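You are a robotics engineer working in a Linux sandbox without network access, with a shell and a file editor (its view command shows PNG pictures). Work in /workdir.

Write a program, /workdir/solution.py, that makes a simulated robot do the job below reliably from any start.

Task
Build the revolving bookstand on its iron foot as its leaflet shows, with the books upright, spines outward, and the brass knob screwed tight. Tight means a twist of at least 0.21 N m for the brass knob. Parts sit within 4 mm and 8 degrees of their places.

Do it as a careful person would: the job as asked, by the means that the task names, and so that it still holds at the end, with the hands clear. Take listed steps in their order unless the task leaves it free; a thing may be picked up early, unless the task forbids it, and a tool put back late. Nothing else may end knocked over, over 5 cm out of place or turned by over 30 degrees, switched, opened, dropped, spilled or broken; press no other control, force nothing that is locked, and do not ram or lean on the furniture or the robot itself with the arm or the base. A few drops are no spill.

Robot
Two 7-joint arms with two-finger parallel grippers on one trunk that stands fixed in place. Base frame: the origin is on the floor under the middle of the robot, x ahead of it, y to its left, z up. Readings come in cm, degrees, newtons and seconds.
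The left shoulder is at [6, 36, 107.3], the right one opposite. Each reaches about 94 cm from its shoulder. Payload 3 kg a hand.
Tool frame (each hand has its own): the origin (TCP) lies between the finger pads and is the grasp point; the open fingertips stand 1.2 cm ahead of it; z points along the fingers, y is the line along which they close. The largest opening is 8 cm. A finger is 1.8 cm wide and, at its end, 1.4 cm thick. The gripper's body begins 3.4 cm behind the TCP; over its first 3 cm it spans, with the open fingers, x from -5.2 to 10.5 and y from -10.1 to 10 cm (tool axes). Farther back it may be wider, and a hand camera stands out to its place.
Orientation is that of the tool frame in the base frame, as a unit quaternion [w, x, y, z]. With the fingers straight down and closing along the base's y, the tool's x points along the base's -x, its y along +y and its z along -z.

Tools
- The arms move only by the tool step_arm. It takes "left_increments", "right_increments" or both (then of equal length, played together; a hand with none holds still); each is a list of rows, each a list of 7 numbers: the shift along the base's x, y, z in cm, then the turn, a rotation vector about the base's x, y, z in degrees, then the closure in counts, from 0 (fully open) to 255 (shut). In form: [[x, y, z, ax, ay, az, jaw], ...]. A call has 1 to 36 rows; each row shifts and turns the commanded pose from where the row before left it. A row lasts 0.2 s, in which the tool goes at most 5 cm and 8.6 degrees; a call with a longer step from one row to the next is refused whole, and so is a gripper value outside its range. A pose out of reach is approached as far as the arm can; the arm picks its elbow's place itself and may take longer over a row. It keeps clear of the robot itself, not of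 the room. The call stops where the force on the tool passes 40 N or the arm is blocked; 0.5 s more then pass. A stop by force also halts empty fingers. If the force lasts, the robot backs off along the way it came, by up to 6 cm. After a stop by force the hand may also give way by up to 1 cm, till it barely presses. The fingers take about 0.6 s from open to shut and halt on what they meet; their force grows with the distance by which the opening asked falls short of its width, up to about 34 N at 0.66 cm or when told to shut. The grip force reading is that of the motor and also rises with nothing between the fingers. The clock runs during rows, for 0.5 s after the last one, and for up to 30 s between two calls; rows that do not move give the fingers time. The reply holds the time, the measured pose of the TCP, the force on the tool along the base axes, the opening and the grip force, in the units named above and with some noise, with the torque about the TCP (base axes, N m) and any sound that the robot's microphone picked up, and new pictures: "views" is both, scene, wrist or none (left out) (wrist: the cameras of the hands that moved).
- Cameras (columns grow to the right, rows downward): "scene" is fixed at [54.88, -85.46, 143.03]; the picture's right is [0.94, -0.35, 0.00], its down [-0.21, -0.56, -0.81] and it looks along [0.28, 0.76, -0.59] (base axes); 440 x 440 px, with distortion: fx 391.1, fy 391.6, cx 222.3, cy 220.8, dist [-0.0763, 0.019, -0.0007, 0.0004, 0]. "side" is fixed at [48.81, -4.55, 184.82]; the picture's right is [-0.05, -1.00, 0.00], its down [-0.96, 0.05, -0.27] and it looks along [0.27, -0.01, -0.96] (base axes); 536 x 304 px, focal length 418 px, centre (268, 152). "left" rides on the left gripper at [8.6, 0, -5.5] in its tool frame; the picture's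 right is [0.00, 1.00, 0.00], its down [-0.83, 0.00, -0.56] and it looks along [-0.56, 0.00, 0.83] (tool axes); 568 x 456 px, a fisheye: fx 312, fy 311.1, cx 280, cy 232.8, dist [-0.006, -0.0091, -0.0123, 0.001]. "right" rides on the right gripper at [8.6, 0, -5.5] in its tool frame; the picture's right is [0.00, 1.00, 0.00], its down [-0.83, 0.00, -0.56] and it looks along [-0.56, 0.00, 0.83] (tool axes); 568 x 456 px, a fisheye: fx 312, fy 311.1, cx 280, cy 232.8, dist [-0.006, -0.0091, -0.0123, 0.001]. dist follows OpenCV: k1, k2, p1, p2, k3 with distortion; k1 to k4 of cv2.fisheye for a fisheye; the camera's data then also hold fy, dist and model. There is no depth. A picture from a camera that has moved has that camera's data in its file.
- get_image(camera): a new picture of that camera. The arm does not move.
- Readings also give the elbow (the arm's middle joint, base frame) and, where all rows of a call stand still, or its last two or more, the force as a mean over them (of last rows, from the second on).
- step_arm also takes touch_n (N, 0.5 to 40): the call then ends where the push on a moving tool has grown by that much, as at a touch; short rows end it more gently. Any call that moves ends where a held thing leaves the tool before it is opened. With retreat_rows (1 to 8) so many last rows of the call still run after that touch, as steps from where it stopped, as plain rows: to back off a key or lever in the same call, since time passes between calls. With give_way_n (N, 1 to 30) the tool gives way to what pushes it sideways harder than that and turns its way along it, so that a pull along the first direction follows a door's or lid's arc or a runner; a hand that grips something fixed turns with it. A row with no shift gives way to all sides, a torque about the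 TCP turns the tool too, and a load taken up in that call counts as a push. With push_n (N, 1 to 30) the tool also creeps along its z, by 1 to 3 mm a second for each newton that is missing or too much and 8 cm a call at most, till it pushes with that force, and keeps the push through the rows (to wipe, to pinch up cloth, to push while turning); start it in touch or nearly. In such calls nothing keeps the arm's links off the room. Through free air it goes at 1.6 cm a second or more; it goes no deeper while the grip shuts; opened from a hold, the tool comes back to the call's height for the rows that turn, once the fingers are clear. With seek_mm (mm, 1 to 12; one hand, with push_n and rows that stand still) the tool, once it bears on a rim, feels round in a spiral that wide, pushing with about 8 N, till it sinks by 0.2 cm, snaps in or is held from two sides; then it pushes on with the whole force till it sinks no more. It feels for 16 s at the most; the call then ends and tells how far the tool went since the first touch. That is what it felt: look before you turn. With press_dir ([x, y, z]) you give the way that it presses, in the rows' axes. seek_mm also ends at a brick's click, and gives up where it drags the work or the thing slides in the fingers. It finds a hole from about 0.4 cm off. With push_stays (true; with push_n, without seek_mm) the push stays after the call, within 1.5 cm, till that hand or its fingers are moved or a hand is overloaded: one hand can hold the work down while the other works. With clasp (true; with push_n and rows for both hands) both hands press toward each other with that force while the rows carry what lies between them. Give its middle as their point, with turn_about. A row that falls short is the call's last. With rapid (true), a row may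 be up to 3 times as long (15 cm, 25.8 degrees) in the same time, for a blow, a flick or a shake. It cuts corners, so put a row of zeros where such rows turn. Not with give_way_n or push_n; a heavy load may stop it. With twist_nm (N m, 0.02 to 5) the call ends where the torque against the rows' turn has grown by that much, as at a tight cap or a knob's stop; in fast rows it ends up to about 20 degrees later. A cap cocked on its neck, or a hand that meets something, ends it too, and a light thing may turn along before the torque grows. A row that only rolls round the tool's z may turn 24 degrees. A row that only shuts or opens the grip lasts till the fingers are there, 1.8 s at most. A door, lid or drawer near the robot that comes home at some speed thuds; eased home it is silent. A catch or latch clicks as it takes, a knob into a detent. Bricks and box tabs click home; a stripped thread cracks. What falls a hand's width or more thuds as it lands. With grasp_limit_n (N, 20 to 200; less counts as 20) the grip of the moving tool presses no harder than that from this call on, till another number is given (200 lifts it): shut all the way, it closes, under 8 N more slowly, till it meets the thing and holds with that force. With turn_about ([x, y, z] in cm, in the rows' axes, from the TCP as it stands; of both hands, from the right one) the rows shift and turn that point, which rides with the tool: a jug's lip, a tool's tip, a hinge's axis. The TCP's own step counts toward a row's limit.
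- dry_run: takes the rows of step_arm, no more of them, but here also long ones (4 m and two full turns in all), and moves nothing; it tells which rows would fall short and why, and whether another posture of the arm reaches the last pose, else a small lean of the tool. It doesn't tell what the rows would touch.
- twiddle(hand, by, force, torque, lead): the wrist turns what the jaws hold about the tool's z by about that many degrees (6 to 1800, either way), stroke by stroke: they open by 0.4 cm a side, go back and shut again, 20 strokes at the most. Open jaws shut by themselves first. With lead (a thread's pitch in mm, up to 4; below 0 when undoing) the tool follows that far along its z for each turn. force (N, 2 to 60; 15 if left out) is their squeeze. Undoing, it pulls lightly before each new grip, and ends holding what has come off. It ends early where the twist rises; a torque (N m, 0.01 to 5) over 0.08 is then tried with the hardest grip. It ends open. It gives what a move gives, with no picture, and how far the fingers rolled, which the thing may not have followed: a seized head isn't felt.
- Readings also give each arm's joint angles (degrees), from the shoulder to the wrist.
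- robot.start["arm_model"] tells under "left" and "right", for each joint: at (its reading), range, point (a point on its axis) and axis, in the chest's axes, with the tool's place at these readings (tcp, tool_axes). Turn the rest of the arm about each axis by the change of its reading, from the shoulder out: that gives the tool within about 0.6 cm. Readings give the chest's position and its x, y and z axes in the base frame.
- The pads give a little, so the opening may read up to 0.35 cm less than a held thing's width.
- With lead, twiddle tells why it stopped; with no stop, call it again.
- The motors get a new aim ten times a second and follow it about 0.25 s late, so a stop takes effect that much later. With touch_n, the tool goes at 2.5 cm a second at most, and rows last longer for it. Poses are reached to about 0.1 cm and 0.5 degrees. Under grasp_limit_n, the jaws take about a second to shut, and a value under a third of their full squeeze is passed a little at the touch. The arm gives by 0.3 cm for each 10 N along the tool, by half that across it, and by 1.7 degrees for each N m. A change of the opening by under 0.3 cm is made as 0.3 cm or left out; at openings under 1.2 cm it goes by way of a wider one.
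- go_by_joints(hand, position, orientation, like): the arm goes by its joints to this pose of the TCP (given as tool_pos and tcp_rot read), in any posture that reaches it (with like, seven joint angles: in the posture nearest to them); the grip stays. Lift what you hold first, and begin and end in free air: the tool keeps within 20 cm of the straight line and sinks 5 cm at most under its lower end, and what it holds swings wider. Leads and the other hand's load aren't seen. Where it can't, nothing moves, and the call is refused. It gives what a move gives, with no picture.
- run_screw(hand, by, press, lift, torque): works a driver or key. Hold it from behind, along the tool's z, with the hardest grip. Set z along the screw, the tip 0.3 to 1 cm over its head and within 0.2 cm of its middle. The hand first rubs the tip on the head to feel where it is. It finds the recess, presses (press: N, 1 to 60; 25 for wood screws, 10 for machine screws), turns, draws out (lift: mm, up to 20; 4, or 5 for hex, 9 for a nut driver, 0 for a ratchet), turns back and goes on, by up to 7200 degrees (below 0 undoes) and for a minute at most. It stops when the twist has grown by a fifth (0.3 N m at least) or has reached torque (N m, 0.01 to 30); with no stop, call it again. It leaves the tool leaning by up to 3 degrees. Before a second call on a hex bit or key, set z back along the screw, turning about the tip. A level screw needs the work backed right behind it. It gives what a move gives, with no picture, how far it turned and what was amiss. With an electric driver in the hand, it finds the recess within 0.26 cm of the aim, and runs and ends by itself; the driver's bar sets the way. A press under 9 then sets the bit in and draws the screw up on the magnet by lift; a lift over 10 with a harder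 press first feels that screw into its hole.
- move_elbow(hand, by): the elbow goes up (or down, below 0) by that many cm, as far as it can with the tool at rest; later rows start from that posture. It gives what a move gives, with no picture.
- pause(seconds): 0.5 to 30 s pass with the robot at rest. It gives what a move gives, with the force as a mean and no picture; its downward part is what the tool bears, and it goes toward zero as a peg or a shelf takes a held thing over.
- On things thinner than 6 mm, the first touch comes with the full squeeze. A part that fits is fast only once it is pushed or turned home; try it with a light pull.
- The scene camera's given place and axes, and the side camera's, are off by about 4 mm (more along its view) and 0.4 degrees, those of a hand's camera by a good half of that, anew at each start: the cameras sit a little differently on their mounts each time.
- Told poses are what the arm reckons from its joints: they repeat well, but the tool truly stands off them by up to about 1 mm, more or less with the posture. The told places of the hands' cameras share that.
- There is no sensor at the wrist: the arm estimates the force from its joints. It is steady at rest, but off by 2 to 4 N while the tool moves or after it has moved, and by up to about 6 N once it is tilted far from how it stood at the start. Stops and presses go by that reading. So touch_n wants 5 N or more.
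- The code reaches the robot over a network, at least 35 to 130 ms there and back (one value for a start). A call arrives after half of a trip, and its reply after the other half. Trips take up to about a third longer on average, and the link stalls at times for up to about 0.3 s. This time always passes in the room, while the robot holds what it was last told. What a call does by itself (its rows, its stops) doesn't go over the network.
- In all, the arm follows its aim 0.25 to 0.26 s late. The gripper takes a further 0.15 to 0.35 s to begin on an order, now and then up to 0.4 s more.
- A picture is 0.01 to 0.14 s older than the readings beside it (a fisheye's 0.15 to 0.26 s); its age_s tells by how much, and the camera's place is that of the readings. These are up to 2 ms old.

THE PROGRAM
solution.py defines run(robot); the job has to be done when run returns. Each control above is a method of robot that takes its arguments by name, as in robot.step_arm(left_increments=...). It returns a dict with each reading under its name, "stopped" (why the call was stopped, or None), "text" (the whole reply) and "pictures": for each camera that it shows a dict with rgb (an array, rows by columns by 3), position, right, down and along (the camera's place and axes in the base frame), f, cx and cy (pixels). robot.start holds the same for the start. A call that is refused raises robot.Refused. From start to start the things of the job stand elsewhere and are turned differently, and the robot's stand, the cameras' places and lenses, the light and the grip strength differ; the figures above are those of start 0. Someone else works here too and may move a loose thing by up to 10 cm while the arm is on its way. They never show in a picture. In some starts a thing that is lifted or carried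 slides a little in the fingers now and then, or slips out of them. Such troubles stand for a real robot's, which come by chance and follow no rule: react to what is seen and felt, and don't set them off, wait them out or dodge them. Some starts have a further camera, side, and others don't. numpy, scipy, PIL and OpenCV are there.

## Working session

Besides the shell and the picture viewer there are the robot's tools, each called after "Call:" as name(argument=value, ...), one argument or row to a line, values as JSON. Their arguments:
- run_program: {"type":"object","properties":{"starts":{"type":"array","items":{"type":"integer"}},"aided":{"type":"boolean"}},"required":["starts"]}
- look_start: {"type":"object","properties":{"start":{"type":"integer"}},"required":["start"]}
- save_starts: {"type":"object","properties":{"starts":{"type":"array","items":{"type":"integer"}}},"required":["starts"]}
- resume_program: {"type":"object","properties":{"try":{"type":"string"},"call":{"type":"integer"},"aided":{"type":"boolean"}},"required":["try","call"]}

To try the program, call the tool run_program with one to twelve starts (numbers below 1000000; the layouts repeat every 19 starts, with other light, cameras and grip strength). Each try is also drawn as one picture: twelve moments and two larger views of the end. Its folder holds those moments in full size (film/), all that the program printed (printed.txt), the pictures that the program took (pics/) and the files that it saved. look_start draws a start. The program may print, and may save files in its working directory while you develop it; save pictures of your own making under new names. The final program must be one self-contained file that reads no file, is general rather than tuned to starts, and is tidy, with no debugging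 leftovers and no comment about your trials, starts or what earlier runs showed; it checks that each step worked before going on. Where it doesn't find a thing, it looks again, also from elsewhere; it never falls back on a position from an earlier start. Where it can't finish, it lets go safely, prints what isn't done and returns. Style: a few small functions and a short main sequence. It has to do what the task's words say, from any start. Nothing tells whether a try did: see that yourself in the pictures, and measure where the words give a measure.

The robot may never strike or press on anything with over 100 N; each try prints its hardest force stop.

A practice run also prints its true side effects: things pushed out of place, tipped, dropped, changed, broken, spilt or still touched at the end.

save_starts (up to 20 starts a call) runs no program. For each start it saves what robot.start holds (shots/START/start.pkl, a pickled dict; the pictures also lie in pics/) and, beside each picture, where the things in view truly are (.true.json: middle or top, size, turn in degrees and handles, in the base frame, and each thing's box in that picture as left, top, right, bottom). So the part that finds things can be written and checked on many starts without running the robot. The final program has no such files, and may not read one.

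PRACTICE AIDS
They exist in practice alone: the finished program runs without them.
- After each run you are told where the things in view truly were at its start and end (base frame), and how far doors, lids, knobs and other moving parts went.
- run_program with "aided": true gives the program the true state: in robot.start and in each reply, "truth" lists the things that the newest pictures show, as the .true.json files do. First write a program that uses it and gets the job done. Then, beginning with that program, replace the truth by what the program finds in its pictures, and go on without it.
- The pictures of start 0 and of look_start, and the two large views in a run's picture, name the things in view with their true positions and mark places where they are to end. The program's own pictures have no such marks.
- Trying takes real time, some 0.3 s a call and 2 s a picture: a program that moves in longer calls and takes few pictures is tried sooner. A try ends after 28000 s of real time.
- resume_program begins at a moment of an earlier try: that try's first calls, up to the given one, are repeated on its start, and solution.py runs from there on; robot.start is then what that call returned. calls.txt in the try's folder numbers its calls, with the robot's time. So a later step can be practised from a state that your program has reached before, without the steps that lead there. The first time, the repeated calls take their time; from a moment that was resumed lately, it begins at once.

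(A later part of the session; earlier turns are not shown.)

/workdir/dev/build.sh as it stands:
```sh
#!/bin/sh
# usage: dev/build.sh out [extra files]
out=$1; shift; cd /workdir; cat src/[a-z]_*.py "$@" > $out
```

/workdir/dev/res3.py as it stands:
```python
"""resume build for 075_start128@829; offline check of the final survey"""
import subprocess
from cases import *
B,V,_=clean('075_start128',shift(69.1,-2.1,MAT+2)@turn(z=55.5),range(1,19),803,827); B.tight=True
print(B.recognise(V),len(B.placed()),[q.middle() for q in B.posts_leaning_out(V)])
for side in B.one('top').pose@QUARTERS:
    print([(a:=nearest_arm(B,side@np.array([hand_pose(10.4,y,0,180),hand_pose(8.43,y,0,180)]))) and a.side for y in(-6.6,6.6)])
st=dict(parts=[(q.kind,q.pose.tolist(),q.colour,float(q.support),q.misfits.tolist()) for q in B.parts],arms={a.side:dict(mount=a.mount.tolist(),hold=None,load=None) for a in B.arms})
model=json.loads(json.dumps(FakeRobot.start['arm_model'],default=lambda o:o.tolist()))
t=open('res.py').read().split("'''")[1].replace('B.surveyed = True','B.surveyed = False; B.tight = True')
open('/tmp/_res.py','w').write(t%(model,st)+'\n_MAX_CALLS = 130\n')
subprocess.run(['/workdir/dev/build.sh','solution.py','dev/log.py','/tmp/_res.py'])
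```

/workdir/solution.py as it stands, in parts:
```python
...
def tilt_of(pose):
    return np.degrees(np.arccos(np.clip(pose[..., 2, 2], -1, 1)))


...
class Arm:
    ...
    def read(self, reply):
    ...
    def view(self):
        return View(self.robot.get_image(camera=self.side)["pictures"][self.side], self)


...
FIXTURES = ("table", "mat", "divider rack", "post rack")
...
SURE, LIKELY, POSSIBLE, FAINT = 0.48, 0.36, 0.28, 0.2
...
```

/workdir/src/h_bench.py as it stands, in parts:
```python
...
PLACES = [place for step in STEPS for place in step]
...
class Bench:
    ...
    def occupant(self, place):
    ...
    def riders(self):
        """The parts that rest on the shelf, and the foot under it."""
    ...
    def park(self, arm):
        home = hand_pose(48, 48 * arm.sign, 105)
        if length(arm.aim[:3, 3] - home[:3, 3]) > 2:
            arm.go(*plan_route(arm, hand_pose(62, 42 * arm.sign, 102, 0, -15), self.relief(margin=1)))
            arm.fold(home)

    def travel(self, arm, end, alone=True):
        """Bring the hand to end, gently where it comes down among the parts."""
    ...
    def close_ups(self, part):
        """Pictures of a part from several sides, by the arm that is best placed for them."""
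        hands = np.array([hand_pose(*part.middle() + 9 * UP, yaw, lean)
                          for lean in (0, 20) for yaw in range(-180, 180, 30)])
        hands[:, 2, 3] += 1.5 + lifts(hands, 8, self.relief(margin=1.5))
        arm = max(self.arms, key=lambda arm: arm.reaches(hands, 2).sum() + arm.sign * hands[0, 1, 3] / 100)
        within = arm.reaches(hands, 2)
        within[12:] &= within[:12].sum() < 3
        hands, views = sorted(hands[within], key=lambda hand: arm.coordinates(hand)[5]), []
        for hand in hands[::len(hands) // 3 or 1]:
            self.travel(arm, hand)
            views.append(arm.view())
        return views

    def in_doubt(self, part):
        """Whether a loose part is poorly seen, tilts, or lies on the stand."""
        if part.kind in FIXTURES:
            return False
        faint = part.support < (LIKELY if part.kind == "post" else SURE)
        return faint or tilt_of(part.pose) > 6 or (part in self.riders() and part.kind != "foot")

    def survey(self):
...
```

```bash
cd /workdir; cat src/g_plan.py; cat dev/res.py; cat dev/log.py; ls runs | tail -5
```

```text
# ---------------------------------------------------------------- planning

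# A way to hold a part: the point between the pads, whether they close along its x rather than its y, its
# width there, the hand's leans relative to it, what speaks against it, and whether it serves to put the part
# in its place. The fingers may also come down at a slant to the part, which swings about the pivot as they shut.
Hold = collections.namedtuple("Hold", "point crosswise width leans cost final slants pivot", defaults=(False, (0,), 0))
SLIGHT, ANY = range(-30, 31, 15), range(-180, 180, 15)
HOLDS = {
    "foot": [Hold((0, 0, 3.7), False, 1.2, SLIGHT, 0, True)],
    "shelf": [Hold((0, 0, 11.55), False, 1.76, SLIGHT, 0, True), Hold((0, 0, 8.5), False, 3, ANY, 3)],
    "top": [Hold((0, 0, 2.4), False, 4, SLIGHT, 0, True)],
    "knob": [Hold((0, 0, 1.35), False, 3, [0], 0, True), Hold((0, 0, 1.1), False, 3, ANY, 1)],
    "divider": [Hold((0, 0, 9.4), False, 0.8, SLIGHT, 0, True, (0, -6.5, 6.5))]
    + [Hold((x, 0, z), not x, 0.8 if x else 5.6, ANY, 1) for x in (0, 2.2) for z in (4.75, 8.6)],
    "post": [Hold((0, 0, 9), False, 1.2, ANY, 0, True)]
    + [Hold((0, 0, z), False, 1.2, ANY, (12 - z) / 4, z > 7, (0, -22, 22, -45, 45), z) for z in (7.8, 6.4, 4.8, 2)],
    "book": [Hold((2.45, 0, 7), False, 3, [0], 0, True), Hold((0, 0, 6.4), False, 3, SLIGHT, 0.5)]
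    + [Hold((x, 0, z), not x, 3 if x else 5.5, ANY, 1) for x in (-1.7, 0, 1.7) for z in (1.1, 3.8, 6.5)],
}
GAP, TIPS, LIFT, BACKED = 1.3, 0.6, 2.1, shift(z=-3.5)
Grasps = collections.namedtuple("Grasps", "poses widths approaches spreads costs final")
Goal = collections.namedtuple("Goal", "poses entry relief costs place barred", defaults=(0, None, ()))
Plan = collections.namedtuple("Plan", "cost part arm grasp width approach spread pose goal")
Drag = collections.namedtuple("Drag", "part arm touch poses")


@functools.cache
def hand_cloud(opening):
    boxes = hand_boxes(opening)
    spacings = [0.9, 1, 0.9, 2, 2] + [0.6] * 6
    return np.float32(np.vstack([box_points(*box, spacing) for box, spacing in zip(boxes, spacings)]))


@functools.cache
def grasps_of(kind):
    """The hand's poses in the part's frame."""
    shape, found = SHAPES[kind], []
    for hold in HOLDS[kind]:
        yaws = (0, 180) if kind == "book" or hold.point[0] > 0 else (0,)
        for yaw, lean, slant in itertools.product(yaws, hold.leans, hold.slants):
            grasp = hand_pose(*hold.point, yaw + 90 * hold.crosswise, lean)
            approach = shift(z=hold.pivot) @ turn(x=slant) @ shift(z=-hold.pivot) @ grasp
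            spread = round(hold.width + 2 * abs(approach[1, 3]) + abs(slant) / 14, 1)
            if not inside(carry_points(inverse(grasp), shape.sparse), hand_boxes(hold.width + GAP)[:5], 0.3).any():
                found.append((grasp, hold.width, approach, spread, hold.cost + spread - hold.width, hold.final))
    return Grasps(*map(np.array, zip(*found)))


@functools.lru_cache(100)
def heights_of(shape, pose):
    """The height of the bench with this one shape on it."""
    points = carry_points(np.reshape(pose, (4, 4)), shape.cloud)
    heights = np.float32(np.where(GRID[..., 0] > TABLE_BACK, BASKET, TABLE))
    np.maximum.at(heights, cells_of(points), np.float32(points[:, 2]))
    return heights


def disc(radius):
    return cv2.getStructuringElement(cv2.MORPH_ELLIPSE, (2 * round(radius / CELL) + 1,) * 2)


class Relief:
    """The height of the bench and of all that is on it, widened by a margin."""

    def __init__(self, parts, margin):
        parts = [*parts, Part("table", np.eye(4))]
        heights = np.max([heights_of(part.shape, tuple(part.pose.flat)) for part in parts], 0)
        self.widened = functools.cache(lambda extra: cv2.dilate(heights, disc(margin + extra)))
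        self.heights = self.widened(0)

    def clearance(self, poses, cloud, extra=0):
        gaps, heights = [np.zeros(0)], self.widened(extra)
        for first in range(0, len(poses), 100):
            points = carry_points(np.float32(poses[first:first + 100]), cloud)
            gaps.append((points[..., 2] - heights[cells_of(points)]).min(1))
        return np.concatenate(gaps)

    def under_wrist(self, arm, hands):
        points = arm.wrist_points(hands)
        return (points[..., 2] - self.widened(3.5)[cells_of(points)]).min(-1)


def lifts(hands, width, relief):
    """How far the hands, open round a part of that width, have to be raised to clear the relief."""
    return np.maximum(0.13 - relief.clearance(hands, hand_cloud(width + GAP)), 0)


def rate(arms, goal, grasps, wanted):
    """For each arm, pose of the goal and wanted grasp, how awkward that is (inf: impossible)."""
    hands = goal.poses[:, None] @ grasps.poses
    lean, skew = 180 - tilt_of(hands), np.abs(hands[..., 2, 1])
    costs = grasps.costs + lean / 15 + 8 * skew
    fine = (lean < 62) & (skew < np.where(np.isclose(grasps.approaches[:, 2, 1], 0), 0.55, 0.15)) & wanted
    if goal.place:
        fine &= grasps.final
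    if goal.entry[:2].any():
        outward = unit(hands[..., :2, 0]) @ unit(goal.entry[:2])
        fine, costs = fine & (outward > 0.3), costs + 3 * (1 - outward)
    reached = np.array([fine & (arm not in goal.barred) for arm in arms])
    for arm, these in zip(arms, reached):
        for before, after in ((np.eye(4), np.eye(4)), (np.eye(4), BACKED), (shift(*goal.entry), np.eye(4))):
            these[these] = arm.reaches(before @ hands[these] @ after)
        these[these] = goal.relief.under_wrist(arm, hands[these]) > 0
    for width in set(grasps.widths):
        these = reached.any(0) & (grasps.widths == width)
        lift = lifts(hands[these], width, goal.relief)
        reserve = 0.05 if goal.place else np.abs(hands[these][:, 2, :3]) @ (0.9, 0, 1.22) - 0.2
        costs[these] += np.where(lift <= reserve, 1.5 * lift, np.inf)
        these &= np.isfinite(costs)
        costs[these] += 3 * (goal.relief.clearance(hands[these], hand_cloud(width + GAP)[::4], 1) < -3)
        if goal.entry[:2].any():
            room = goal.relief.clearance(shift(*goal.entry) @ hands[these], hand_cloud(width))
            costs[these] += np.where(room > 0.5, 0, np.inf)
    costs = np.where(reached, costs, np.inf)
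    for arm, its_costs, these in zip(arms, costs, np.isfinite(costs)):
        its_costs[these] += arm.strain(hands[these])
    return costs


def options(arms, kind, goal, grasps, wanted=True):
    """Rates the goal's poses with each of the part's symmetries. Returns the best costs and their symmetries."""
    poses = goal.poses[:, None] @ symmetries(kind)
    costs = rate(arms, goal._replace(poses=poses.reshape(-1, 4, 4)), grasps, wanted)
    costs = costs.reshape(len(arms), *poses.shape[:2], len(grasps.poses))
    return costs.min(2) + np.reshape(goal.costs, (-1, 1)), costs.argmin(2)


def ways_to_take(arms, kind, poses, relief, wanted=True):
    grasps = grasps_of(kind)
    approaches = grasps._replace(poses=grasps.approaches, widths=grasps.spreads)
    return options(arms, kind, Goal(poses, UP, relief), approaches, wanted)


def plan_move(arms, part, relief, goals, stations, luck):
    """The first hop of the cheapest way to bring the part to one of the goals, if need be by
    putting it down at stations and taking it anew. luck varies the choice."""
    grasps = grasps_of(part.kind)
    taking, first_variants = ways_to_take(arms, part.kind, part.pose[None], relief)
    wanted = np.isfinite(taking).any((0, 1))
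    targets = [(goal, pose) for goal in goals + stations for pose in goal.poses]
    count = sum(len(goal.poses) for goal in goals)
    if not wanted.any() or not count:
        return None
    wanted |= bool(stations) & (grasps.spreads == grasps.widths)
    rated = [options(arms, part.kind, goal, grasps, wanted) for goal in goals + stations]
    leaving, variants = map(np.hstack, zip(*rated))
    costs = leaving.copy()
    costs[:, count:] = np.inf
    for _ in range(3):
        onward = (leaving[:, count:] + costs.min(1, keepdims=True)).min((0, 2), keepdims=True)
        costs[:, count:] = leaving[:, count:] + onward + 10
    costs += taking + luck(taking.shape) + luck((len(targets), 1))
    if not np.isfinite(costs).any():
        return None
    arm, target, grasp = np.unravel_index(costs.argmin(), costs.shape)
    (goal, pose), turns = targets[target], symmetries(part.kind)
    part.pose = part.pose @ turns[first_variants[arm, 0, grasp]]
    pose = pose @ turns[variants[arm, target, grasp]]
    return Plan(costs.min(), part, arms[arm], *(column[grasp] for column in grasps[:4]), pose, goal)


def touches(part, relief):
    """Poses of the shut hand with its tips on top of the part and all else clear; central and upright ones first."""
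    own, middle = Relief([part], CELL), part.middle()
    inner = np.maximum(np.abs(part.shape.inner) - (0.8, 0.8, 0), 0) * np.sign(part.shape.inner)
    spots = carry_points(part.pose, inner)[:, :2]
    spots = spots[np.unique(np.round((spots - middle[:2]) / 1.3), axis=0, return_index=True)[1]]
    hands = np.array([hand_pose(0, 0, 0, yaw, lean) for yaw in range(0, 360, 15)
                      for lean in (0, -10, 10, -20, 20, -30, 30, -45, 45)])
    hands[:, :3, 3] = -1.22 * hands[:, :3, 2] + 0.9 * np.sign(hands[:, 2:3, 0].round(2)) * hands[:, :3, 0]
    hands = np.vstack([shift(*spot, own.heights[cells_of(spot)]) @ hands for spot in spots])
    hands = hands[relief.clearance(hands, hand_cloud(TIPS)) > 0.3]
    hands = hands[own.clearance(hands, hand_cloud(TIPS)) > -0.25]
    return hands[np.argsort(length(hands[:, :2, 3] - middle[:2]) - tilt_of(hands) / 20)]


def ways_out(arms, part, relief, floor, luck):
    """Paths that take the part, clear of the floor's relief, to where it is easier to take; the best first."""
    ways = [sign * unit(part.pose[:2, 2]) for sign in (1, -1)] if part.kind == "post" else ROUND[::2]
    yaws = (0, -45, 45) if part.shape.period else (0,)
    moves = [(way * span, yaw) for way in ways for span in (3, 6, 9, 13) for yaw in yaws]
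    centred, shares = shift(*-part.middle()) @ part.pose, np.linspace(0, 1, 11)
    paths = np.array([[shift(*part.middle()) @ shift(*share * move) @ turn(z=share ** 2 * yaw) @ centred
                       for share in shares] for move, yaw in moves])
    gaps = floor.clearance(paths.reshape(-1, 4, 4), part.shape.sparse).reshape(len(paths), -1)
    ends = np.r_[part.pose[None], paths[:, -1]]
    middles = (ends @ shift(z=part.shape.height / 2))[:, :3, 3]
    clear = (gaps[:, 1:].min(1) > min(gaps[0, 0], 0) - 0.1) & (gaps[:, 4:].min(1) > -0.2)
    free = np.r_[True, clear & (middles[1:, 0] > min(61, middles[0, 0]))]
    room = CELL * ndimage.distance_transform_edt(relief.heights < MAT + 4)[cells_of(middles)]
    worth = 0.2 * np.minimum(room, 11) - 0.3 * np.maximum(middles[:, 0] - 78, 0) - 0.06 * length(middles - middles[0])
    worth[~free] = -np.inf
    costs = ways_to_take(arms, part.kind, ends[free], relief)[0]
    in_the_open = relief.clearance(ends[free], part.shape.sparse) > -0.2
    worth[free] += np.log1p(200 * np.exp(-costs / 2).sum((0, 2))) * in_the_open
    worth = worth[1:] - worth[0] + 0.2 * luck(len(paths))
    return paths[np.argsort(-worth)[:np.sum(worth > 0.2)]]


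def plan_drag(arms, part, relief, paths, luck):
    """A way to slide the part along one of the paths, under the fingertips."""
    hands = touches(part, relief)
    for path in paths:
        for arm in sorted(arms, key=lambda arm: -arm.sign * part.middle()[1]):
            fine = inverse(part.pose) @ hands
            for pose in path[::-1]:
                fine = fine[arm.reaches(pose @ fine) & (relief.under_wrist(arm, pose @ fine) > 0)]
                fine = fine[relief.clearance(pose @ fine, hand_cloud(TIPS)) > 0.3]
            if len(fine):
                return Drag(part, arm, fine[min(int(luck(1)[0]), len(fine) - 1)], inverse(part.pose) @ path)
    return None


def heights_over(arm, poses, cloud, relief):
    """A path's heights: one hump that clears the relief, with ramps to either side."""
    gaps = np.minimum(relief.clearance(poses, cloud), relief.under_wrist(arm, poses))
    needs = ndimage.maximum_filter1d(poses[:, 2, 3] - gaps + LIFT, 5, mode="nearest")
    needs[[0, -1]] = np.maximum(needs, poses[:, 2, 3])[[0, -1]]
    hump = np.minimum(np.maximum.accumulate(needs), np.maximum.accumulate(needs[::-1])[::-1])
    return (hump - 2 * np.abs(np.subtract(*np.indices((len(hump),) * 2)))).max(1)


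def risk_of(middles):
    """How bad a fall anywhere along this path would be: the worse the higher, and the nearer the table's edge."""
    x, _, z = middles.T
    return np.sum((z - z.min() + 3) * (0.04 + 0.4 * np.exp((55 - x) / 3.5))) + 0.2 * z.max()


def plan_route(arm, end, relief):
    """Poses that take the hand and its load from above where they are to above end."""
    start, cloud = arm.aim, hand_cloud(round(arm.opening, 1))
    straight = arm.between(start, end, 1)
    middle, routes = straight[(len(straight) - 1) // 2], []
    vias = [hand_pose(*middle[:3, 3], yaw_of(middle @ FINGERS_DOWN) + more) for more in (0, -30, 30)]
    if arm.load:
        cloud = np.float32(np.r_[cloud, carry_points(arm.hold, arm.load.shape.sparse)])
        vias += [shift(*(start - end)[:2, 3] * share + (x, y)) @ middle
                 for share in (-0.3, 0, 0.3) for x in range(-12, 13, 4) for y in (-8, 0, 8)]
    for path in [[start, end]] + [[start, via, end] for via in vias]:
        legs = [arm.between(one, other, 1.2) for one, other in zip(path, path[1:])]
        poses = arm.drawn_in(np.vstack([start[None], *legs]))
        heights = heights_over(arm, poses, cloud, relief)
        poses[:, 2, 3] = heights if arm.load else np.maximum(heights, poses[:, 2, 3])
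        cost = 0.1 * len(poses) + 0.5 * len(path) + 10 * np.sqrt(np.sum(~arm.reaches(poses, -0.5)))
        if arm.load:
            cost += risk_of((poses @ inverse(arm.pose) @ shift(*arm.load.middle()))[:, :3, 3])
        routes.append((cost, poses))
    poses = arm.drawn_in(min(routes, key=lambda route: route[0])[1])
    return poses[0], np.r_[poses[2:-1:2 if arm.load else 3], poses[-1:]]
"""python3 res.py RUN call [addon.py] -> builds solution.py that restores the bench state of that moment"""
import sys,base64,subprocess
from rep import *
R=Run(sys.argv[1]); x=R.snap(int(sys.argv[2])); print('state of',x['tag'],x['call'])
st=dict(parts=[(k,p.tolist(),c,float(s),m.tolist()) for k,p,c,s,m in x['parts']],arms={s:dict(mount=d['mount'].tolist(),hold=None if d['hold'] is None else d['hold'].tolist(),load=d['load']) for s,d in x['arms'].items()})
model=json.loads(json.dumps(FakeRobot.start['arm_model'],default=lambda o:o.tolist()))
open('/tmp/_res.py','w').write('''
_ARM_MODEL = %r
_STATE = %r
_init0 = Bench.__init__
def _restore(B, robot):
    _init0(B, robot); B.surveyed = True
    for k, p, c, s, m in _STATE["parts"]:
        q = Part(k, np.array(p)); q.colour, q.support, q.misfits = c, s, np.array(m); B.parts.append(q)
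        if c: q.shape = BOUND_BOOK
    for a in B.arms:
        d = _STATE["arms"][a.side]; a.mount = np.array(d["mount"]); a.jaw = int(np.clip(round(255 * (1 - a.opening / 8)), 0, 255))
        if d["load"] is not None:
            a.load, a.hold, a.jaw = B.parts[d["load"]], np.array(d["hold"]), 255; a.source = a.load.pose; a.load.pose = a.pose @ a.hold; _S["hold0"] = a.hold
    if "_fix" in globals(): _fix(B)
Bench.__init__ = _restore
'''%(model,st))
subprocess.run(['/workdir/dev/build.sh','solution.py','dev/log.py','/tmp/_res.py',*['dev/'+a for a in sys.argv[3:]]])


# ======== DEV LOGGING ========
import pickle as _pk, traceback as _tb, time as _time, sys as _sys
np.set_printoptions(precision=2, suppress=True, linewidth=200)
_L = open("log.txt", "w"); _S = {"t": 0, "call": 0, "pic": 0, "depth": 0, "bench": None, "snaps": [], "truth": []}
def _log(*a):
    _L.write("%4.0f c%d %s%s\n" % (_S["t"], _S["call"], " " * _S["depth"], " ".join(map(str, a)))); _L.flush()
def _pp(p):
    return "[%.2f %.2f %.2f y%.1f t%.1f]" % (*p[:3, 3], yaw_of(p) if p[2, 2] > -.5 else yaw_of(p @ FINGERS_DOWN), min(tilt_of(p), 180 - tilt_of(p)))
def _snap(tag, view=None):
    b = _S["bench"]
    _S["snaps"].append(dict(tag=tag, call=_S["call"], pic=_S["pic"], t=_S["t"], parts=[(q.kind, q.pose, q.colour, q.support, q.misfits.copy()) for q in b.parts], truth=_S["truth"],
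        arms={a.side: dict(mount=a.mount, pose=a.pose, opening=a.opening, hold=a.hold, load=b.parts.index(a.load) if a.load in b.parts else None) for a in b.arms}))
class _Robot:
    def __init__(s, r):
        s.r, s.Refused, s.start = r, r.Refused, dict(r.start)
        if "_ARM_MODEL" in globals(): s.start.setdefault("arm_model", _ARM_MODEL)
    def __getattr__(s, name):
        def call(**k):
            rep = getattr(s.r, name)(**k); _S["call"] += 1
            if _S["call"] > globals().get("_MAX_CALLS", 1500): raise _Stop()
            _S["t"] = rep.get("time", _S["t"]) or _S["t"]
            if rep.get("truth"):
                _S["truth"] = rep["truth"]; _S.setdefault("truths", []).append((_S["call"], rep["truth"]))
            if name == "get_image":
                _S["pic"] += 1; _S.setdefault("pics", []).append(dict(call=_S["call"], side=k["camera"], hand={a.side: (a.pose, a.opening) for a in _S["bench"].arms}[k["camera"]]))
            elif name == "step_arm":
                side = "left" if "left_increments" in k else "right"
                heard = [l for l in rep["text"].split("\n") if "heard" in l]
                heard += [l[l.index("row"):] for l in rep["text"].split("\n") if "out of reach" in l]
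                J = rep[side + "_joint angles"]; _S.setdefault("joints", []).append((_S["call"], side, J, rep[side + "_tool_pos"]))
                if rep["stopped"] or heard or _S.get("verbose"): _log("  *", side[0], len(k[side + "_increments"]), (rep["stopped"] or "").split("; the commanded")[0].replace("the force on the tool changed by as much as was asked","TOUCH").replace("stopped in ",""), *heard, rep[side + "_tool_pos"], "F", rep[side + "_ft_force"], "o", rep[side + "_opening"])
            else:
                (name == "go_by_joints" and not rep["stopped"] and not _S.setdefault("joints", []).append((_S["call"], k["hand"], rep[k["hand"] + "_joint angles"], rep[k["hand"] + "_tool_pos"]))) or _log("  *", name, k, rep["stopped"], [l for l in rep["text"].split("\n") if "heard" in l or "roll" in l])
            return rep
        return call
def _wrap(owner, name, before=None, after=None):
    f = getattr(owner, name) if owner else globals()[name]
    def g(*a, **k):
        if before: _log(name, before(*a, **k))
        _S["depth"] += 1
        try: r = f(*a, **k)
        except Trouble as e:
            if before and not getattr(e, "logged", 0): e.logged = 1; _log("!!", name, e)
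            raise
        finally: _S["depth"] -= 1
        if after: _log(" ->", name, after(r, *a, **k)); _snap(name)
        return r
    setattr(owner, name, g) if owner else globals().__setitem__(name, g)
def _truth(q, back=0):
    T = _S["truth"] + [x for c, t in _S.get("truths", []) if back and c > _S["call"] - back for x in t]
    c = [x for x in T if q.kind in x["name"]]
    if not c: return ""
    x = min(c, key=lambda x: length(q.middle() - x["centre"])); d = q.middle() - x["centre"]
    return "T%s" % d if length(d) < 3 else ""
def _desc(q, back=0): return "%s %s s%.2f/%.0f %s" % (q, _pp(q.pose), q.support, q.seen, _truth(q, back))
def _hold(arm):
    if not arm.load: return ""
    return "dhold %s" % np.round(np.r_[(arm.hold - _S["hold0"])[:3, 3], step_between(_S["hold0"], arm.hold)[3:]], 2)
def _rel(bench, arm, base):
    places = [p for p in PLACES if p.kind == arm.load.kind]
    r = min((inverse(base.pose @ p.pose) @ arm.load.pose for p in places), key=lambda r: length(r[:2, 3]))
    return "rel %s" % _pp(r)
def _pick_after(r, bench, plan):
    _S["hold0"] = plan.arm.hold
    return "%s o%.2f %s" % (r, plan.arm.opening, _pp(plan.arm.pose))
_wrap(None, "follow", lambda b, p: "%s %s %s cost %.1f %s -> %s" % (p.arm.side, p.part, "PLACE" if p.goal.place else "ASIDE", p.cost, _pp(p.part.pose), _pp(p.pose)))
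_wrap(None, "drag", lambda b, p: "DRAG %s %s %s -> %s touch %s" % (p.arm.side, p.part, _pp(p.part.pose), _pp(p.part.pose @ p.poses[-1]), _pp(p.part.pose @ p.touch)))
_wrap(None, "pick", lambda b, p: "w%.1f s%.1f g%s" % (p.width, p.spread, p.grasp[:3, 3]), _pick_after)
_wrap(None, "look_at_load", None, lambda r, b, a: "s%.2f/%.0f %s" % (a.load.support, a.load.seen, _hold(a)))
_wrap(None, "sight", None, lambda r, b, a, base: "%s | %s" % (_desc(base), _rel(b, a, base)))
_wrap(None, "steer", None, lambda r, a, pose: "err %s" % step_between(a.load.pose, pose))
if "height_over" in globals(): _wrap(None, "height_over", None, lambda r, b, a, base, seat: "%.2f" % r[0])
for _n in ("insert", "slide_in", "push_home", "turn_stand", "screw_on", "set_down", "let_go", "steady_stand"):
    if _n in globals(): _wrap(None, _n, lambda *a, **k: "")
_wrap(Bench, "follow_shelf", None, lambda r, b, *a: _desc(b.one("shelf"))) if globals().get("_FS") else 0
_wrap(Bench, "check", None, lambda r, b, a, q, p: _desc(q))
_wrap(Bench, "confirm", None, lambda r, b, a, q, *p: _desc(q))
_wrap(Bench, "recognise", lambda b, v: "%d views" % len(v), lambda r, b, v: "%s placed %d; weak/tilted: %s" % (r, len(b.placed()), "; ".join(_desc(q, 26) for q in b.parts if q.support < SURE - .05 or 2 < tilt_of(q.pose) < 178)))
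_glance = Bench.glance_round
def _gl(b, v):
    n = len(b.missed); _glance(b, v)
    for q in b.missed[n:]: _log("MISSED", _desc(q))
Bench.glance_round = _gl
class _Stop(Exception): pass
_let_go = let_go
def let_go(bench, *a):
    _log("TROUBLE", _sys.exc_info()[1])
    _S["troubles"] = _S.get("troubles", 0) + 1
    if _S["troubles"] > globals().get("_MAX_TROUBLES", 0): raise _Stop()
    return _let_go(bench, *a)
_init = Bench.__init__
def _binit(self, robot): _init(self, robot); _S["bench"] = self
Bench.__init__ = _binit
_run = run
def run(robot):
    t0 = _time.process_time()
    try: (globals().get("dev_run") or _run)(_Robot(robot))
    except _Stop: _log("STOPPED at trouble")
    except BaseException: _log(_tb.format_exc()); raise
    finally:
        _log("END cpu %.0f pics %d" % (_time.process_time() - t0, _S["pic"]))
        if _S["bench"]: _snap("end")
        _pk.dump(dict(snaps=_S["snaps"], pics=_S.get("pics"), truths=_S.get("truths"), joints=_S.get("joints")), open("state.pkl", "wb"))
075_start130
075_start131
076_start128
077_start128
078_start128
```

```bash
cd /workdir; sh dev/build.sh /tmp/cur.py; diff dev/solution_75.py /tmp/cur.py
```

```text
855,856c855,856
<     if part.kind == "post" and loose.support < SURE:
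<         refit(loose, [loose.pose, *part.pose @ COCKED], views, others, LOOSE, bias=0.2)
---
>     if part.kind == "post" and loose.support < 0.55:
>         refit(loose, [loose.pose, *part.pose @ COCKED], views, others, LOOSE, bias=0.12)
1248c1248
< STICKING_OUT = shift(x=2)
---
> STICKING_OUT, POST_HEAD = shift(x=2), shift(z=9)
1261c1261
<         self.parts, self.ghosts, self.missed = [], [], []
---
>         self.parts, self.ghosts, self.missed, self.leaning_out = [], [], [], []
1437c1437
<         self.surveyed = True
---
>         self.surveyed, self.leaning_out = True, self.posts_leaning_out(views)
1440a1441,1452
>     def posts_leaning_out(self, views):
>         """The posts whose heads stick out from under the top plate, as the views show them."""
>         top, leaning_out = self.occupant(PLACES[-2]), []
>         for post in filter(None, map(self.occupant, STEPS[2] if top else [])):
>             for view in views:
>                 view.explain([])
>             seen = post.twin()
>             still_seated(seen, views, [part for part in self.parts if part is not post])
>             if np.abs(inverse(top.pose) @ seen.pose @ POST_HEAD)[:2, 3].max() > 7.25:
>                 leaning_out.append(seen)
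>         return leaning_out
> 
1703a1716,1721
> def nearest_arm(bench, hands):
>     """Of the arms that reach all these poses, the one nearest to the first."""
>     arms = [arm for arm in bench.arms if arm.reaches(hands, 0.5).all()]
>     return min(arms, key=lambda arm: length(arm.aim[:3, 3] - hands[0, :3, 3]), default=None)
> 
> 
1710,1712c1728,1729
<         hands = shelf.pose @ place.pose @ np.array([shift(x) @ tip for x in (0, out + 0.9)])
<         arms = [arm for arm in bench.arms if arm.reaches(hands, 0.5).all()]
<         if arms:
---
>         arm = nearest_arm(bench, shelf.pose @ place.pose @ np.array([shift(x) @ tip for x in (0, out + 0.9)]))
>         if arm:
1716d1732
<     arm = min(arms, key=lambda arm: length(arm.aim[:3, 3] - hands[0, :3, 3]))
1724a1741,1755
> def push_upright(bench, post):
>     """Push a post that leans out from under the top plate back in, with the side of the shut fingers."""
>     side = max(bench.one("top").pose @ QUARTERS, key=lambda side: (inverse(side) @ post.pose @ POST_HEAD)[0, 3])
>     out, along = (inverse(side) @ post.pose @ POST_HEAD)[:2, 3]
>     hands = side @ np.array([hand_pose(out + 2.2, along, 0, 180), hand_pose(8.43, 6.6 * np.sign(along), 0, 180)])
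>     arm, bench.surveyed, bench.setbacks = nearest_arm(bench, hands), False, bench.setbacks + 3
>     if not arm:
>         raise Trouble("the leaning post is out of reach")
>     arm.grip(TIPS)
>     bench.travel(arm, hands[0])
>     arm.move(hands[1], stride=EASY, touch_n=6)
>     arm.move(hands[0], stride=EASY)
>     arm.go(hands[0] @ BACKED, stride=1.5)
> 
> 
2073a2105,2106
>     if bench.leaning_out:
>         return push_upright(bench, bench.leaning_out[0])
2086c2119
<         if (bench.tight and bench.surveyed) or bench.setbacks > 12:
---
>         if (bench.tight and bench.surveyed and not bench.leaning_out) or bench.setbacks > 12:
2099a2133
>     undone += ["post"] * len(bench.leaning_out)
```

```bash
cd /workdir; python3 - <<'E'
p='src/h_bench.py'; s=open(p).read()
a='''            self.travel(arm, hand)
            views.append(arm.view())
        return views
'''
b='''            self.travel(arm, hand)
            views.append(arm.view())
        self.park(arm)
        return views
'''
assert s.count(a)==1; s=s.replace(a,b)
a='''        if part.kind in FIXTURES:
            return False
        faint = part.support < (LIKELY if part.kind == "post" else SURE)
        return faint or tilt_of(part.pose) > 6 or (part in self.riders() and part.kind != "foot")
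'''
b='''        if part.kind in FIXTURES or (part.kind == "foot" and self.occupant(PLACES[0])):
            return False
        faint = part.support < (LIKELY if part.kind == "post" else SURE)
        return faint or tilt_of(part.pose) > 6 or part in self.riders()
'''
assert s.count(a)==1; s=s.replace(a,b)
open(p,'w').write(s)
E
cd dev; time python3 res3.py; tail -c 300 ../solution.py
```

```text
True 19 [array([59.42, -4.35, 82.28])]
[None, 'left']
['left', 'left']
['left', 'right']
['right', None]
- a.opening / 8)), 0, 255))
        if d["load"] is not None:
            a.load, a.hold, a.jaw = B.parts[d["load"]], np.array(d["hold"]), 255; a.source = a.load.pose; a.load.pose = a.pose @ a.hold; _S["hold0"] = a.hold
    if "_fix" in globals(): _fix(B)
Bench.__init__ = _restore

_MAX_CALLS = 130
real	0m11.271s
user	0m11.026s
sys	0m0.317s
```

Call:
resume_program(
  try="075_start128",
  call=829,
)

```text
start 128: the program ran to its end; ended at 1868 s after 63 calls; force stops 0; side effects: none; picture: runs/079_start128/film.png
truly, at the start (base frame, cm): iron foot middle [74.0, -4.6, 77.4], turned 165.0 degrees; turning shelf middle [81.0, 15.0, 81.6], turned -88.0 degrees; divider panel middle [73.5, 29.5, 79.8], turned -90.0 degrees; divider panel middle [77.8, 29.5, 79.8], turned -90.0 degrees; divider panel middle [82.1, 29.5, 79.8], turned -90.0 degrees; divider panel middle [86.4, 29.5, 79.8], turned -90.0 degrees; corner post middle [73.5, -42.0, 80.1], turned -90.0 degrees; corner post middle [77.8, -42.0, 80.1], turned -90.0 degrees; corner post middle [82.1, -42.0, 80.1], turned -90.0 degrees; corner post middle [86.4, -42.0, 80.1], turned -90.0 degrees; red miniature book middle [65.0, 18.9, 78.7], turned 122.0 degrees; red miniature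 book middle [61.3, -32.4, 78.7], turned -177.0 degrees; blue miniature book middle [63.5, -20.5, 78.7], turned -90.0 degrees; blue miniature book middle [61.9, 30.3, 78.7], turned -22.0 degrees; yellow miniature book middle [60.7, 0.5, 78.7], turned 36.0 degrees; yellow miniature book middle [68.1, -37.5, 78.7], turned 173.0 degrees
truly, at the end (base frame, cm): iron foot middle [69.1, -2.0, 77.4], turned -62.0 degrees; turning shelf middle [69.2, -2.0, 83.6], turned -36.0 degrees; divider panel middle [64.9, -0.2, 82.0], turned 144.0 degrees; divider panel middle [67.4, -6.2, 82.0], turned -127.0 degrees; divider panel middle [71.0, 2.3, 82.0], turned 54.0 degrees; corner post middle [70.6, -11.2, 82.1], turned -47.0 degrees; corner post middle [59.5, -4.0, 82.3], turned 159.0 degrees; corner post middle [67.8, 7.2, 82.1], turned 69.0 degrees; corner post middle [78.4, -0.6, 82.1], turned -161.0 degrees; red miniature book middle [72.6, 1.1, 82.1], turned 144.0 degrees; red miniature book middle [75.3, -0.8, 82.1], turned 144.0 degrees; blue miniature book middle [68.2, 4.1, 82.1], turned -126.0 degrees; blue miniature book middle [66.2, 1.5, 82.1], turned -128.0 degrees; yellow miniature book middle [63.2, -3.2, 82.1], turned -35.0 degrees; yellow miniature book middle [65.8, -5.1, 82.1], turned -35.0 degrees; green miniature book middle [72.2, -5.4, 82.1], turned 56.0 degrees
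Done.
```

```bash
cd /workdir; cat runs/079_start128/log.txt | cut -c1-260 | head -40; cat runs/079_start128/calls.txt | cut -c1-170 | tail -45
```

```text
1788 c28 recognise 12 views
1788 c28  -> recognise True placed 19; weak/tilted: foot [69.05 -2.07 74.90 y56.1 t0.0] s0.00/0 ; shelf [69.05 -2.07 76.90 y56.1 t0.0] s0.00/0 ; divider [70.64 2.26 77.30 y56.1 t0.0] s0.00/0 ; divider [64.73 -0.48 77.30 y146.1 t0.0] s0.00/0 ; divider [67.46 -6
1812 c31   * r 20 row 13 (right hand): TOUCH [58.31, -6.04, 86.93] F [-0.7, -1.9, -1.2] o 0.64
1868 c63 recognise 12 views
1868 c63  -> recognise True placed 19; weak/tilted: foot [69.14 -1.97 74.90 y54.4 t0.0] s0.00/0 ; shelf [69.14 -1.97 76.90 y54.4 t0.0] s0.00/0 ; divider [70.85 2.31 77.30 y54.4 t0.0] s0.00/0 ; divider [64.86 -0.26 77.30 y144.4 t0.0] s0.00/0 ; divider [67.42 -6
1868 c63 END cpu 22 pics 24
848 1773.4 s step_arm
849 1773.5 s get_image
850 1776.9 s step_arm
851 1777.0 s get_image
852 1779.2 s step_arm
853 1779.3 s get_image
854 1782.3 s step_arm
855 1782.4 s get_image
856 1786.5 s step_arm
857 1788.4 s go_by_joints
858 1804.3 s step_arm
859 1808.8 s step_arm
860 1812.1 s step_arm
861 1814.9 s step_arm
862 1816.3 s step_arm
863 1819.7 s step_arm
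864 1821.6 s go_by_joints
865 1824.2 s step_arm
866 1824.3 s get_image
867 1826.4 s step_arm
868 1826.5 s get_image
869 1829.9 s step_arm
870 1830.0 s get_image
871 1833.5 s step_arm
872 1833.6 s get_image
873 1835.8 s step_arm
874 1835.9 s get_image
875 1838.9 s step_arm
876 1839.0 s get_image
877 1843.5 s step_arm
878 1845.4 s go_by_joints
879 1847.4 s step_arm
880 1847.5 s get_image
881 1849.5 s step_arm
882 1849.6 s get_image
883 1853.1 s step_arm
884 1853.2 s get_image
885 1856.6 s step_arm
886 1856.7 s get_image
887 1858.7 s step_arm
888 1858.8 s get_image
889 1861.9 s step_arm
890 1862.0 s get_image
891 1866.0 s step_arm
892 1868.0 s go_by_joints
```

```bash
cd /workdir; cp dev/solution_75.py solution.py; cp -rl runs/079_* keep/; cat dev/pv2.py; cat dev/cases.py; cat /tmp/m2.py; grep -n "def still_seated" -B8 -A22 src/f_find.py; grep -n '"post"' src/b_shapes.py; grep -n '"top"' -A3 src/b_shapes.py; ls runs/079_start128/pics | head -70 | tr '\n' ' '
```

```text
"""pv2.py run call... : the program's pictures by call number (clean build)"""
import cv2,numpy as np,glob,sys,json
def picmap(run):
    d=glob.glob(f'/workdir/keep/{run}*')[0]
    files=[f for f in sorted(glob.glob(d+'/pics/*.png'),key=lambda f:int(f.split('/')[-1].split('_')[0])) if '/000_' not in f]
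    calls=[int(l.split()[0]) for l in open(d+'/calls.txt') if 'get_image' in l]
    assert len(files)==len(calls),(len(files),len(calls))
    return dict(zip(calls,files))
if __name__=='__main__':
    M=picmap(sys.argv[1]); ims=[]
    for c in map(int,sys.argv[2:]):
        c=min(M,key=lambda k:abs(k-c)); im=(255*(cv2.imread(M[c])[20:420,60:510]/255.)**.7).astype(np.uint8); cv2.putText(im,str(c),(5,20),0,.6,(0,0,255),2); ims.append(im)
        print(c,json.load(open(M[c][:-3]+'json'))['position'])
    ims+=[0*ims[0]]*(-len(ims)%3)
    cv2.imwrite('/workdir/v/a.png',np.vstack([np.hstack(ims[i:i+3]) for i in range(0,len(ims),3)]))
"""re-survey cases with fallen parts: get(name) -> bench (state before), views"""
from rep import *
import rep2
def logged(run,call,tour=True):
    R=Run(run); recs=[i for i,x in enumerate(R.snaps) if x['tag']=='recognise']
    def views_of(x,B):
        lo=max([y['call'] for y in R.snaps if y['call']<x['call'] and y['tag']!='recognise'],default=0)
        return [R.view(c,B) for c in R.calls(lo+1,x['call'])]
    i=next(i for i in recs if R.snaps[i]['call']==call); B=R.bench(R.snaps[i-1]['call'])
    B0=R.bench(R.snaps[recs[0]]['call']); E=views_of(R.snaps[recs[0]],B0); B.room=Sweep(E,B0.parts)
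    for v in E: v.explain(B0.parts,7)
    for a in B.arms:
        if a.load: B.parts.remove(a.load); a.load=None
    return B,views_of(R.snaps[i],B)[-12:],R.bench(call)
def clean(run,site,n,a,b,lost=()):
    B,views,M=rep2.first_survey(run); B.one('shelf').pose=site; B.one('foot').pose=shift(z=-2)@site; used=[]
    for p in [PLACES[k] for k in n]:
        q=next(q for q in B.all(p.kind) if q.colour==p.colour and q not in used); used.append(q); q.pose=site@p.pose
    B.parts=[q for q in B.parts if q.kind not in lost or q in used]
    return B,views(a,b),None
S121,S126=shift(68,-4.1,MAT+2)@turn(z=-28.5),shift(68.6,1.1,MAT+2)@turn(z=-134)
CASES={'126a':lambda:clean('069_start126',S126,range(1,11),435,459),'126b':lambda:clean('069_start126',S126,range(1,11),965,994),
 '121a':lambda:clean('068_start121',S121,range(1,9),357,388),'121b':lambda:clean('068_start121',S121,range(1,9),404,435),'121c':lambda:clean('068_start121',S121,range(1,9),449,481),
 '83':lambda:logged('051_start83',307),'84':lambda:logged('051_start84',374),'86':lambda:logged('054_start86',525),'90':lambda:logged('054_start90',987),
 '77':lambda:logged('034_start77',663),'1':lambda:logged('026_start1',1273),'19':lambda:logged('026_start19',452)}
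import sys; sys.path.insert(0,'/workdir/dev')
from off import *
def scene(d):
    files=sorted(glob.glob(f'/workdir/keep/{d}/pics/*.png'),key=lambda f:int(os.path.basename(f).split('_')[0]))
    files=[f for f in files if 'left' in os.path.basename(f)][-6:]+[f for f in files if 'right' in os.path.basename(f)][-6:]
    V,arms=loadviews(files); top=Part('top',np.eye(4))
    refit(top,Sweep(V,[]).proposals([top],shift(z=MAT+12)@spins(3,90),3),V,[]); site=top.pose@shift(z=-10)
    parts=[Part('shelf',site)]+[Part(p.kind,site@p.pose) for p in PLACES[1:]]
    for k in range(3):
        big=[q.twin() for q in parts if q.kind in('shelf','top')]
        fit(big,V,[q for q in parts if q.kind not in('shelf','top')],reaches=(7,6,5,4,3,2,2),calibrate=True)
    m=nudged(top.pose,step_between(top.pose,big[1].pose)*(1,1,0,0,0,1))@inverse(top.pose)
    for q in parts: q.pose=m@q.pose
    return V,parts,arms
if __name__=='__main__':
  for d in sys.argv[1:]:
    V,parts,_=scene(d); out=[]
    for q in parts:
        if q.kind=='post':
            O=[o for o in parts if o is not q]; s=q.twin(); fit([s],V,O,LEANING); c=q.twin(); refit(c,q.pose@COCKED,V,O,LOOSE,bias=0); t=q.twin(); still_seated(t,V,O)
            out.append('%.2f/%.0f c%.2f/%.0f t%.0f%s'%(s.support,s.seen,c.support,c.seen,tilt_of(c.pose),' COCKED %s'%t.middle().round(1) if t.pose is not q.pose else ''))
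    print(d[-3:],' | '.join(out),flush=True)
41-    coarse = min(55 / shape.radius, 20)
42-    steepest = (45 if kind in ("shelf", "top", "foot") else 91) + 30 * (not shape.period)
43-    ways = [spins(step) @ turn(x=tilt) @ roll for step, rolls in ((coarse, 15), (coarse / 2, 90))
44-            for tilt in np.arange(step, steepest, step) for roll in spins(rolls, shape.period or 1)]
45-    return [pose for way in ways for floor in (MAT, MAT + 3.4)
46-            for pose in way @ inverse(way[0]) @ shape.resting(way[0], floor)]
47-
48-
49:def still_seated(part, views, scene):
50-    """A part that was put in its place is taken to be there, unless the views clearly deny it: then it
51-    gets the pose that they show."""
52-    seated, loose, others = part.twin(), part.twin(), [other for other in scene if other is not part]
53-    fit([seated], views, others, LEANING)
54-    if part.kind == "book":
55-        refit(loose, part.pose @ ASKEW, views, others)
56-    else:
57-        refit(loose, [part.pose, part.pose @ shift(z=0.9)], views, others, LOOSE)
58-    if part.kind == "post" and loose.support < 0.55:
59-        refit(loose, [loose.pose, *part.pose @ COCKED], views, others, LOOSE, bias=0.12)
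60-    part.support, leeway = max(seated.support, loose.support), BOOK_LEEWAY if part.kind == "book" else (0.6, 7)
61-    if loose.support > seated.support + (0.2 if part.kind == "post" else 0.11) and not loose.is_at(part.pose, *leeway):
62-        part.pose = loose.pose
63-        return False
64-    return part.support > POSSIBLE
65-
66-
67-def pale_share(post, views, scene):
68-    """How much of a lying post is seen to be nearly as pale as the mat; less where little of it shows."""
69-    points = carry_points(post.pose, np.linspace(1.2, 9.8, 10)[:, None] * UP)
70-    levels = np.vstack([view.colours(points[view.shows(points, scene)]) / view.white for view in views]).mean(1)
71-    return np.sum(levels > 0.5) / (len(levels) + 15)
115:    "post": Shape(0, [(ROUND, [(0.3, 0), (0.39, 0.1), (0.39, 0.9), (0.64, 0.9), (0.64, 1.8), (0.51, 2.1), (0.62, 4.6),
156:        return inside(points, large.shape.cores, 0.4 * (small.kind == large.kind == "post")).mean() > 0.25
107:    "top": Shape(90, [(SQUARE, [(7.48, 0), (7.48, 0.78), (1.98, 0.78), (1.98, 2.16)])], rim(SQUARE * 0.95, 2.16)),
108-    "foot": Shape(0, [(ROUND, [(6.18, 0), (6.18, 0.5), (4.53, 1.75), (4.53, 2), (0.58, 2), (0.58, 4.85),
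109-                               (0.4, 5.08)])]),
110-    "stand": slab(16.8, 16.8, 10.8),
896_left.json 896_left.png 898_left.json 898_left.png 900_left.json 900_left.png 902_left.json 902_left.png 904_left.json 904_left.png 906_left.json 906_left.png 910_right.json 910_right.png 912_right.json 912_right.png 914_right.json 914_right.png 916_right.json 916_right.png 918_right.json 918_right.png 920_right.json 920_right.png 931_left.json 931_left.png 933_left.json 933_left.png 935_left.json 935_left.png 938_left.json 938_left.png 940_left.json 940_left.png 942_left.json 942_left.png 946_right.json 946_right.png 948_right.json 948_right.png 950_right.json 950_right.png 952_right.json 952_right.png 954_right.json 954_right.png 956_right.json 956_right.png 
```

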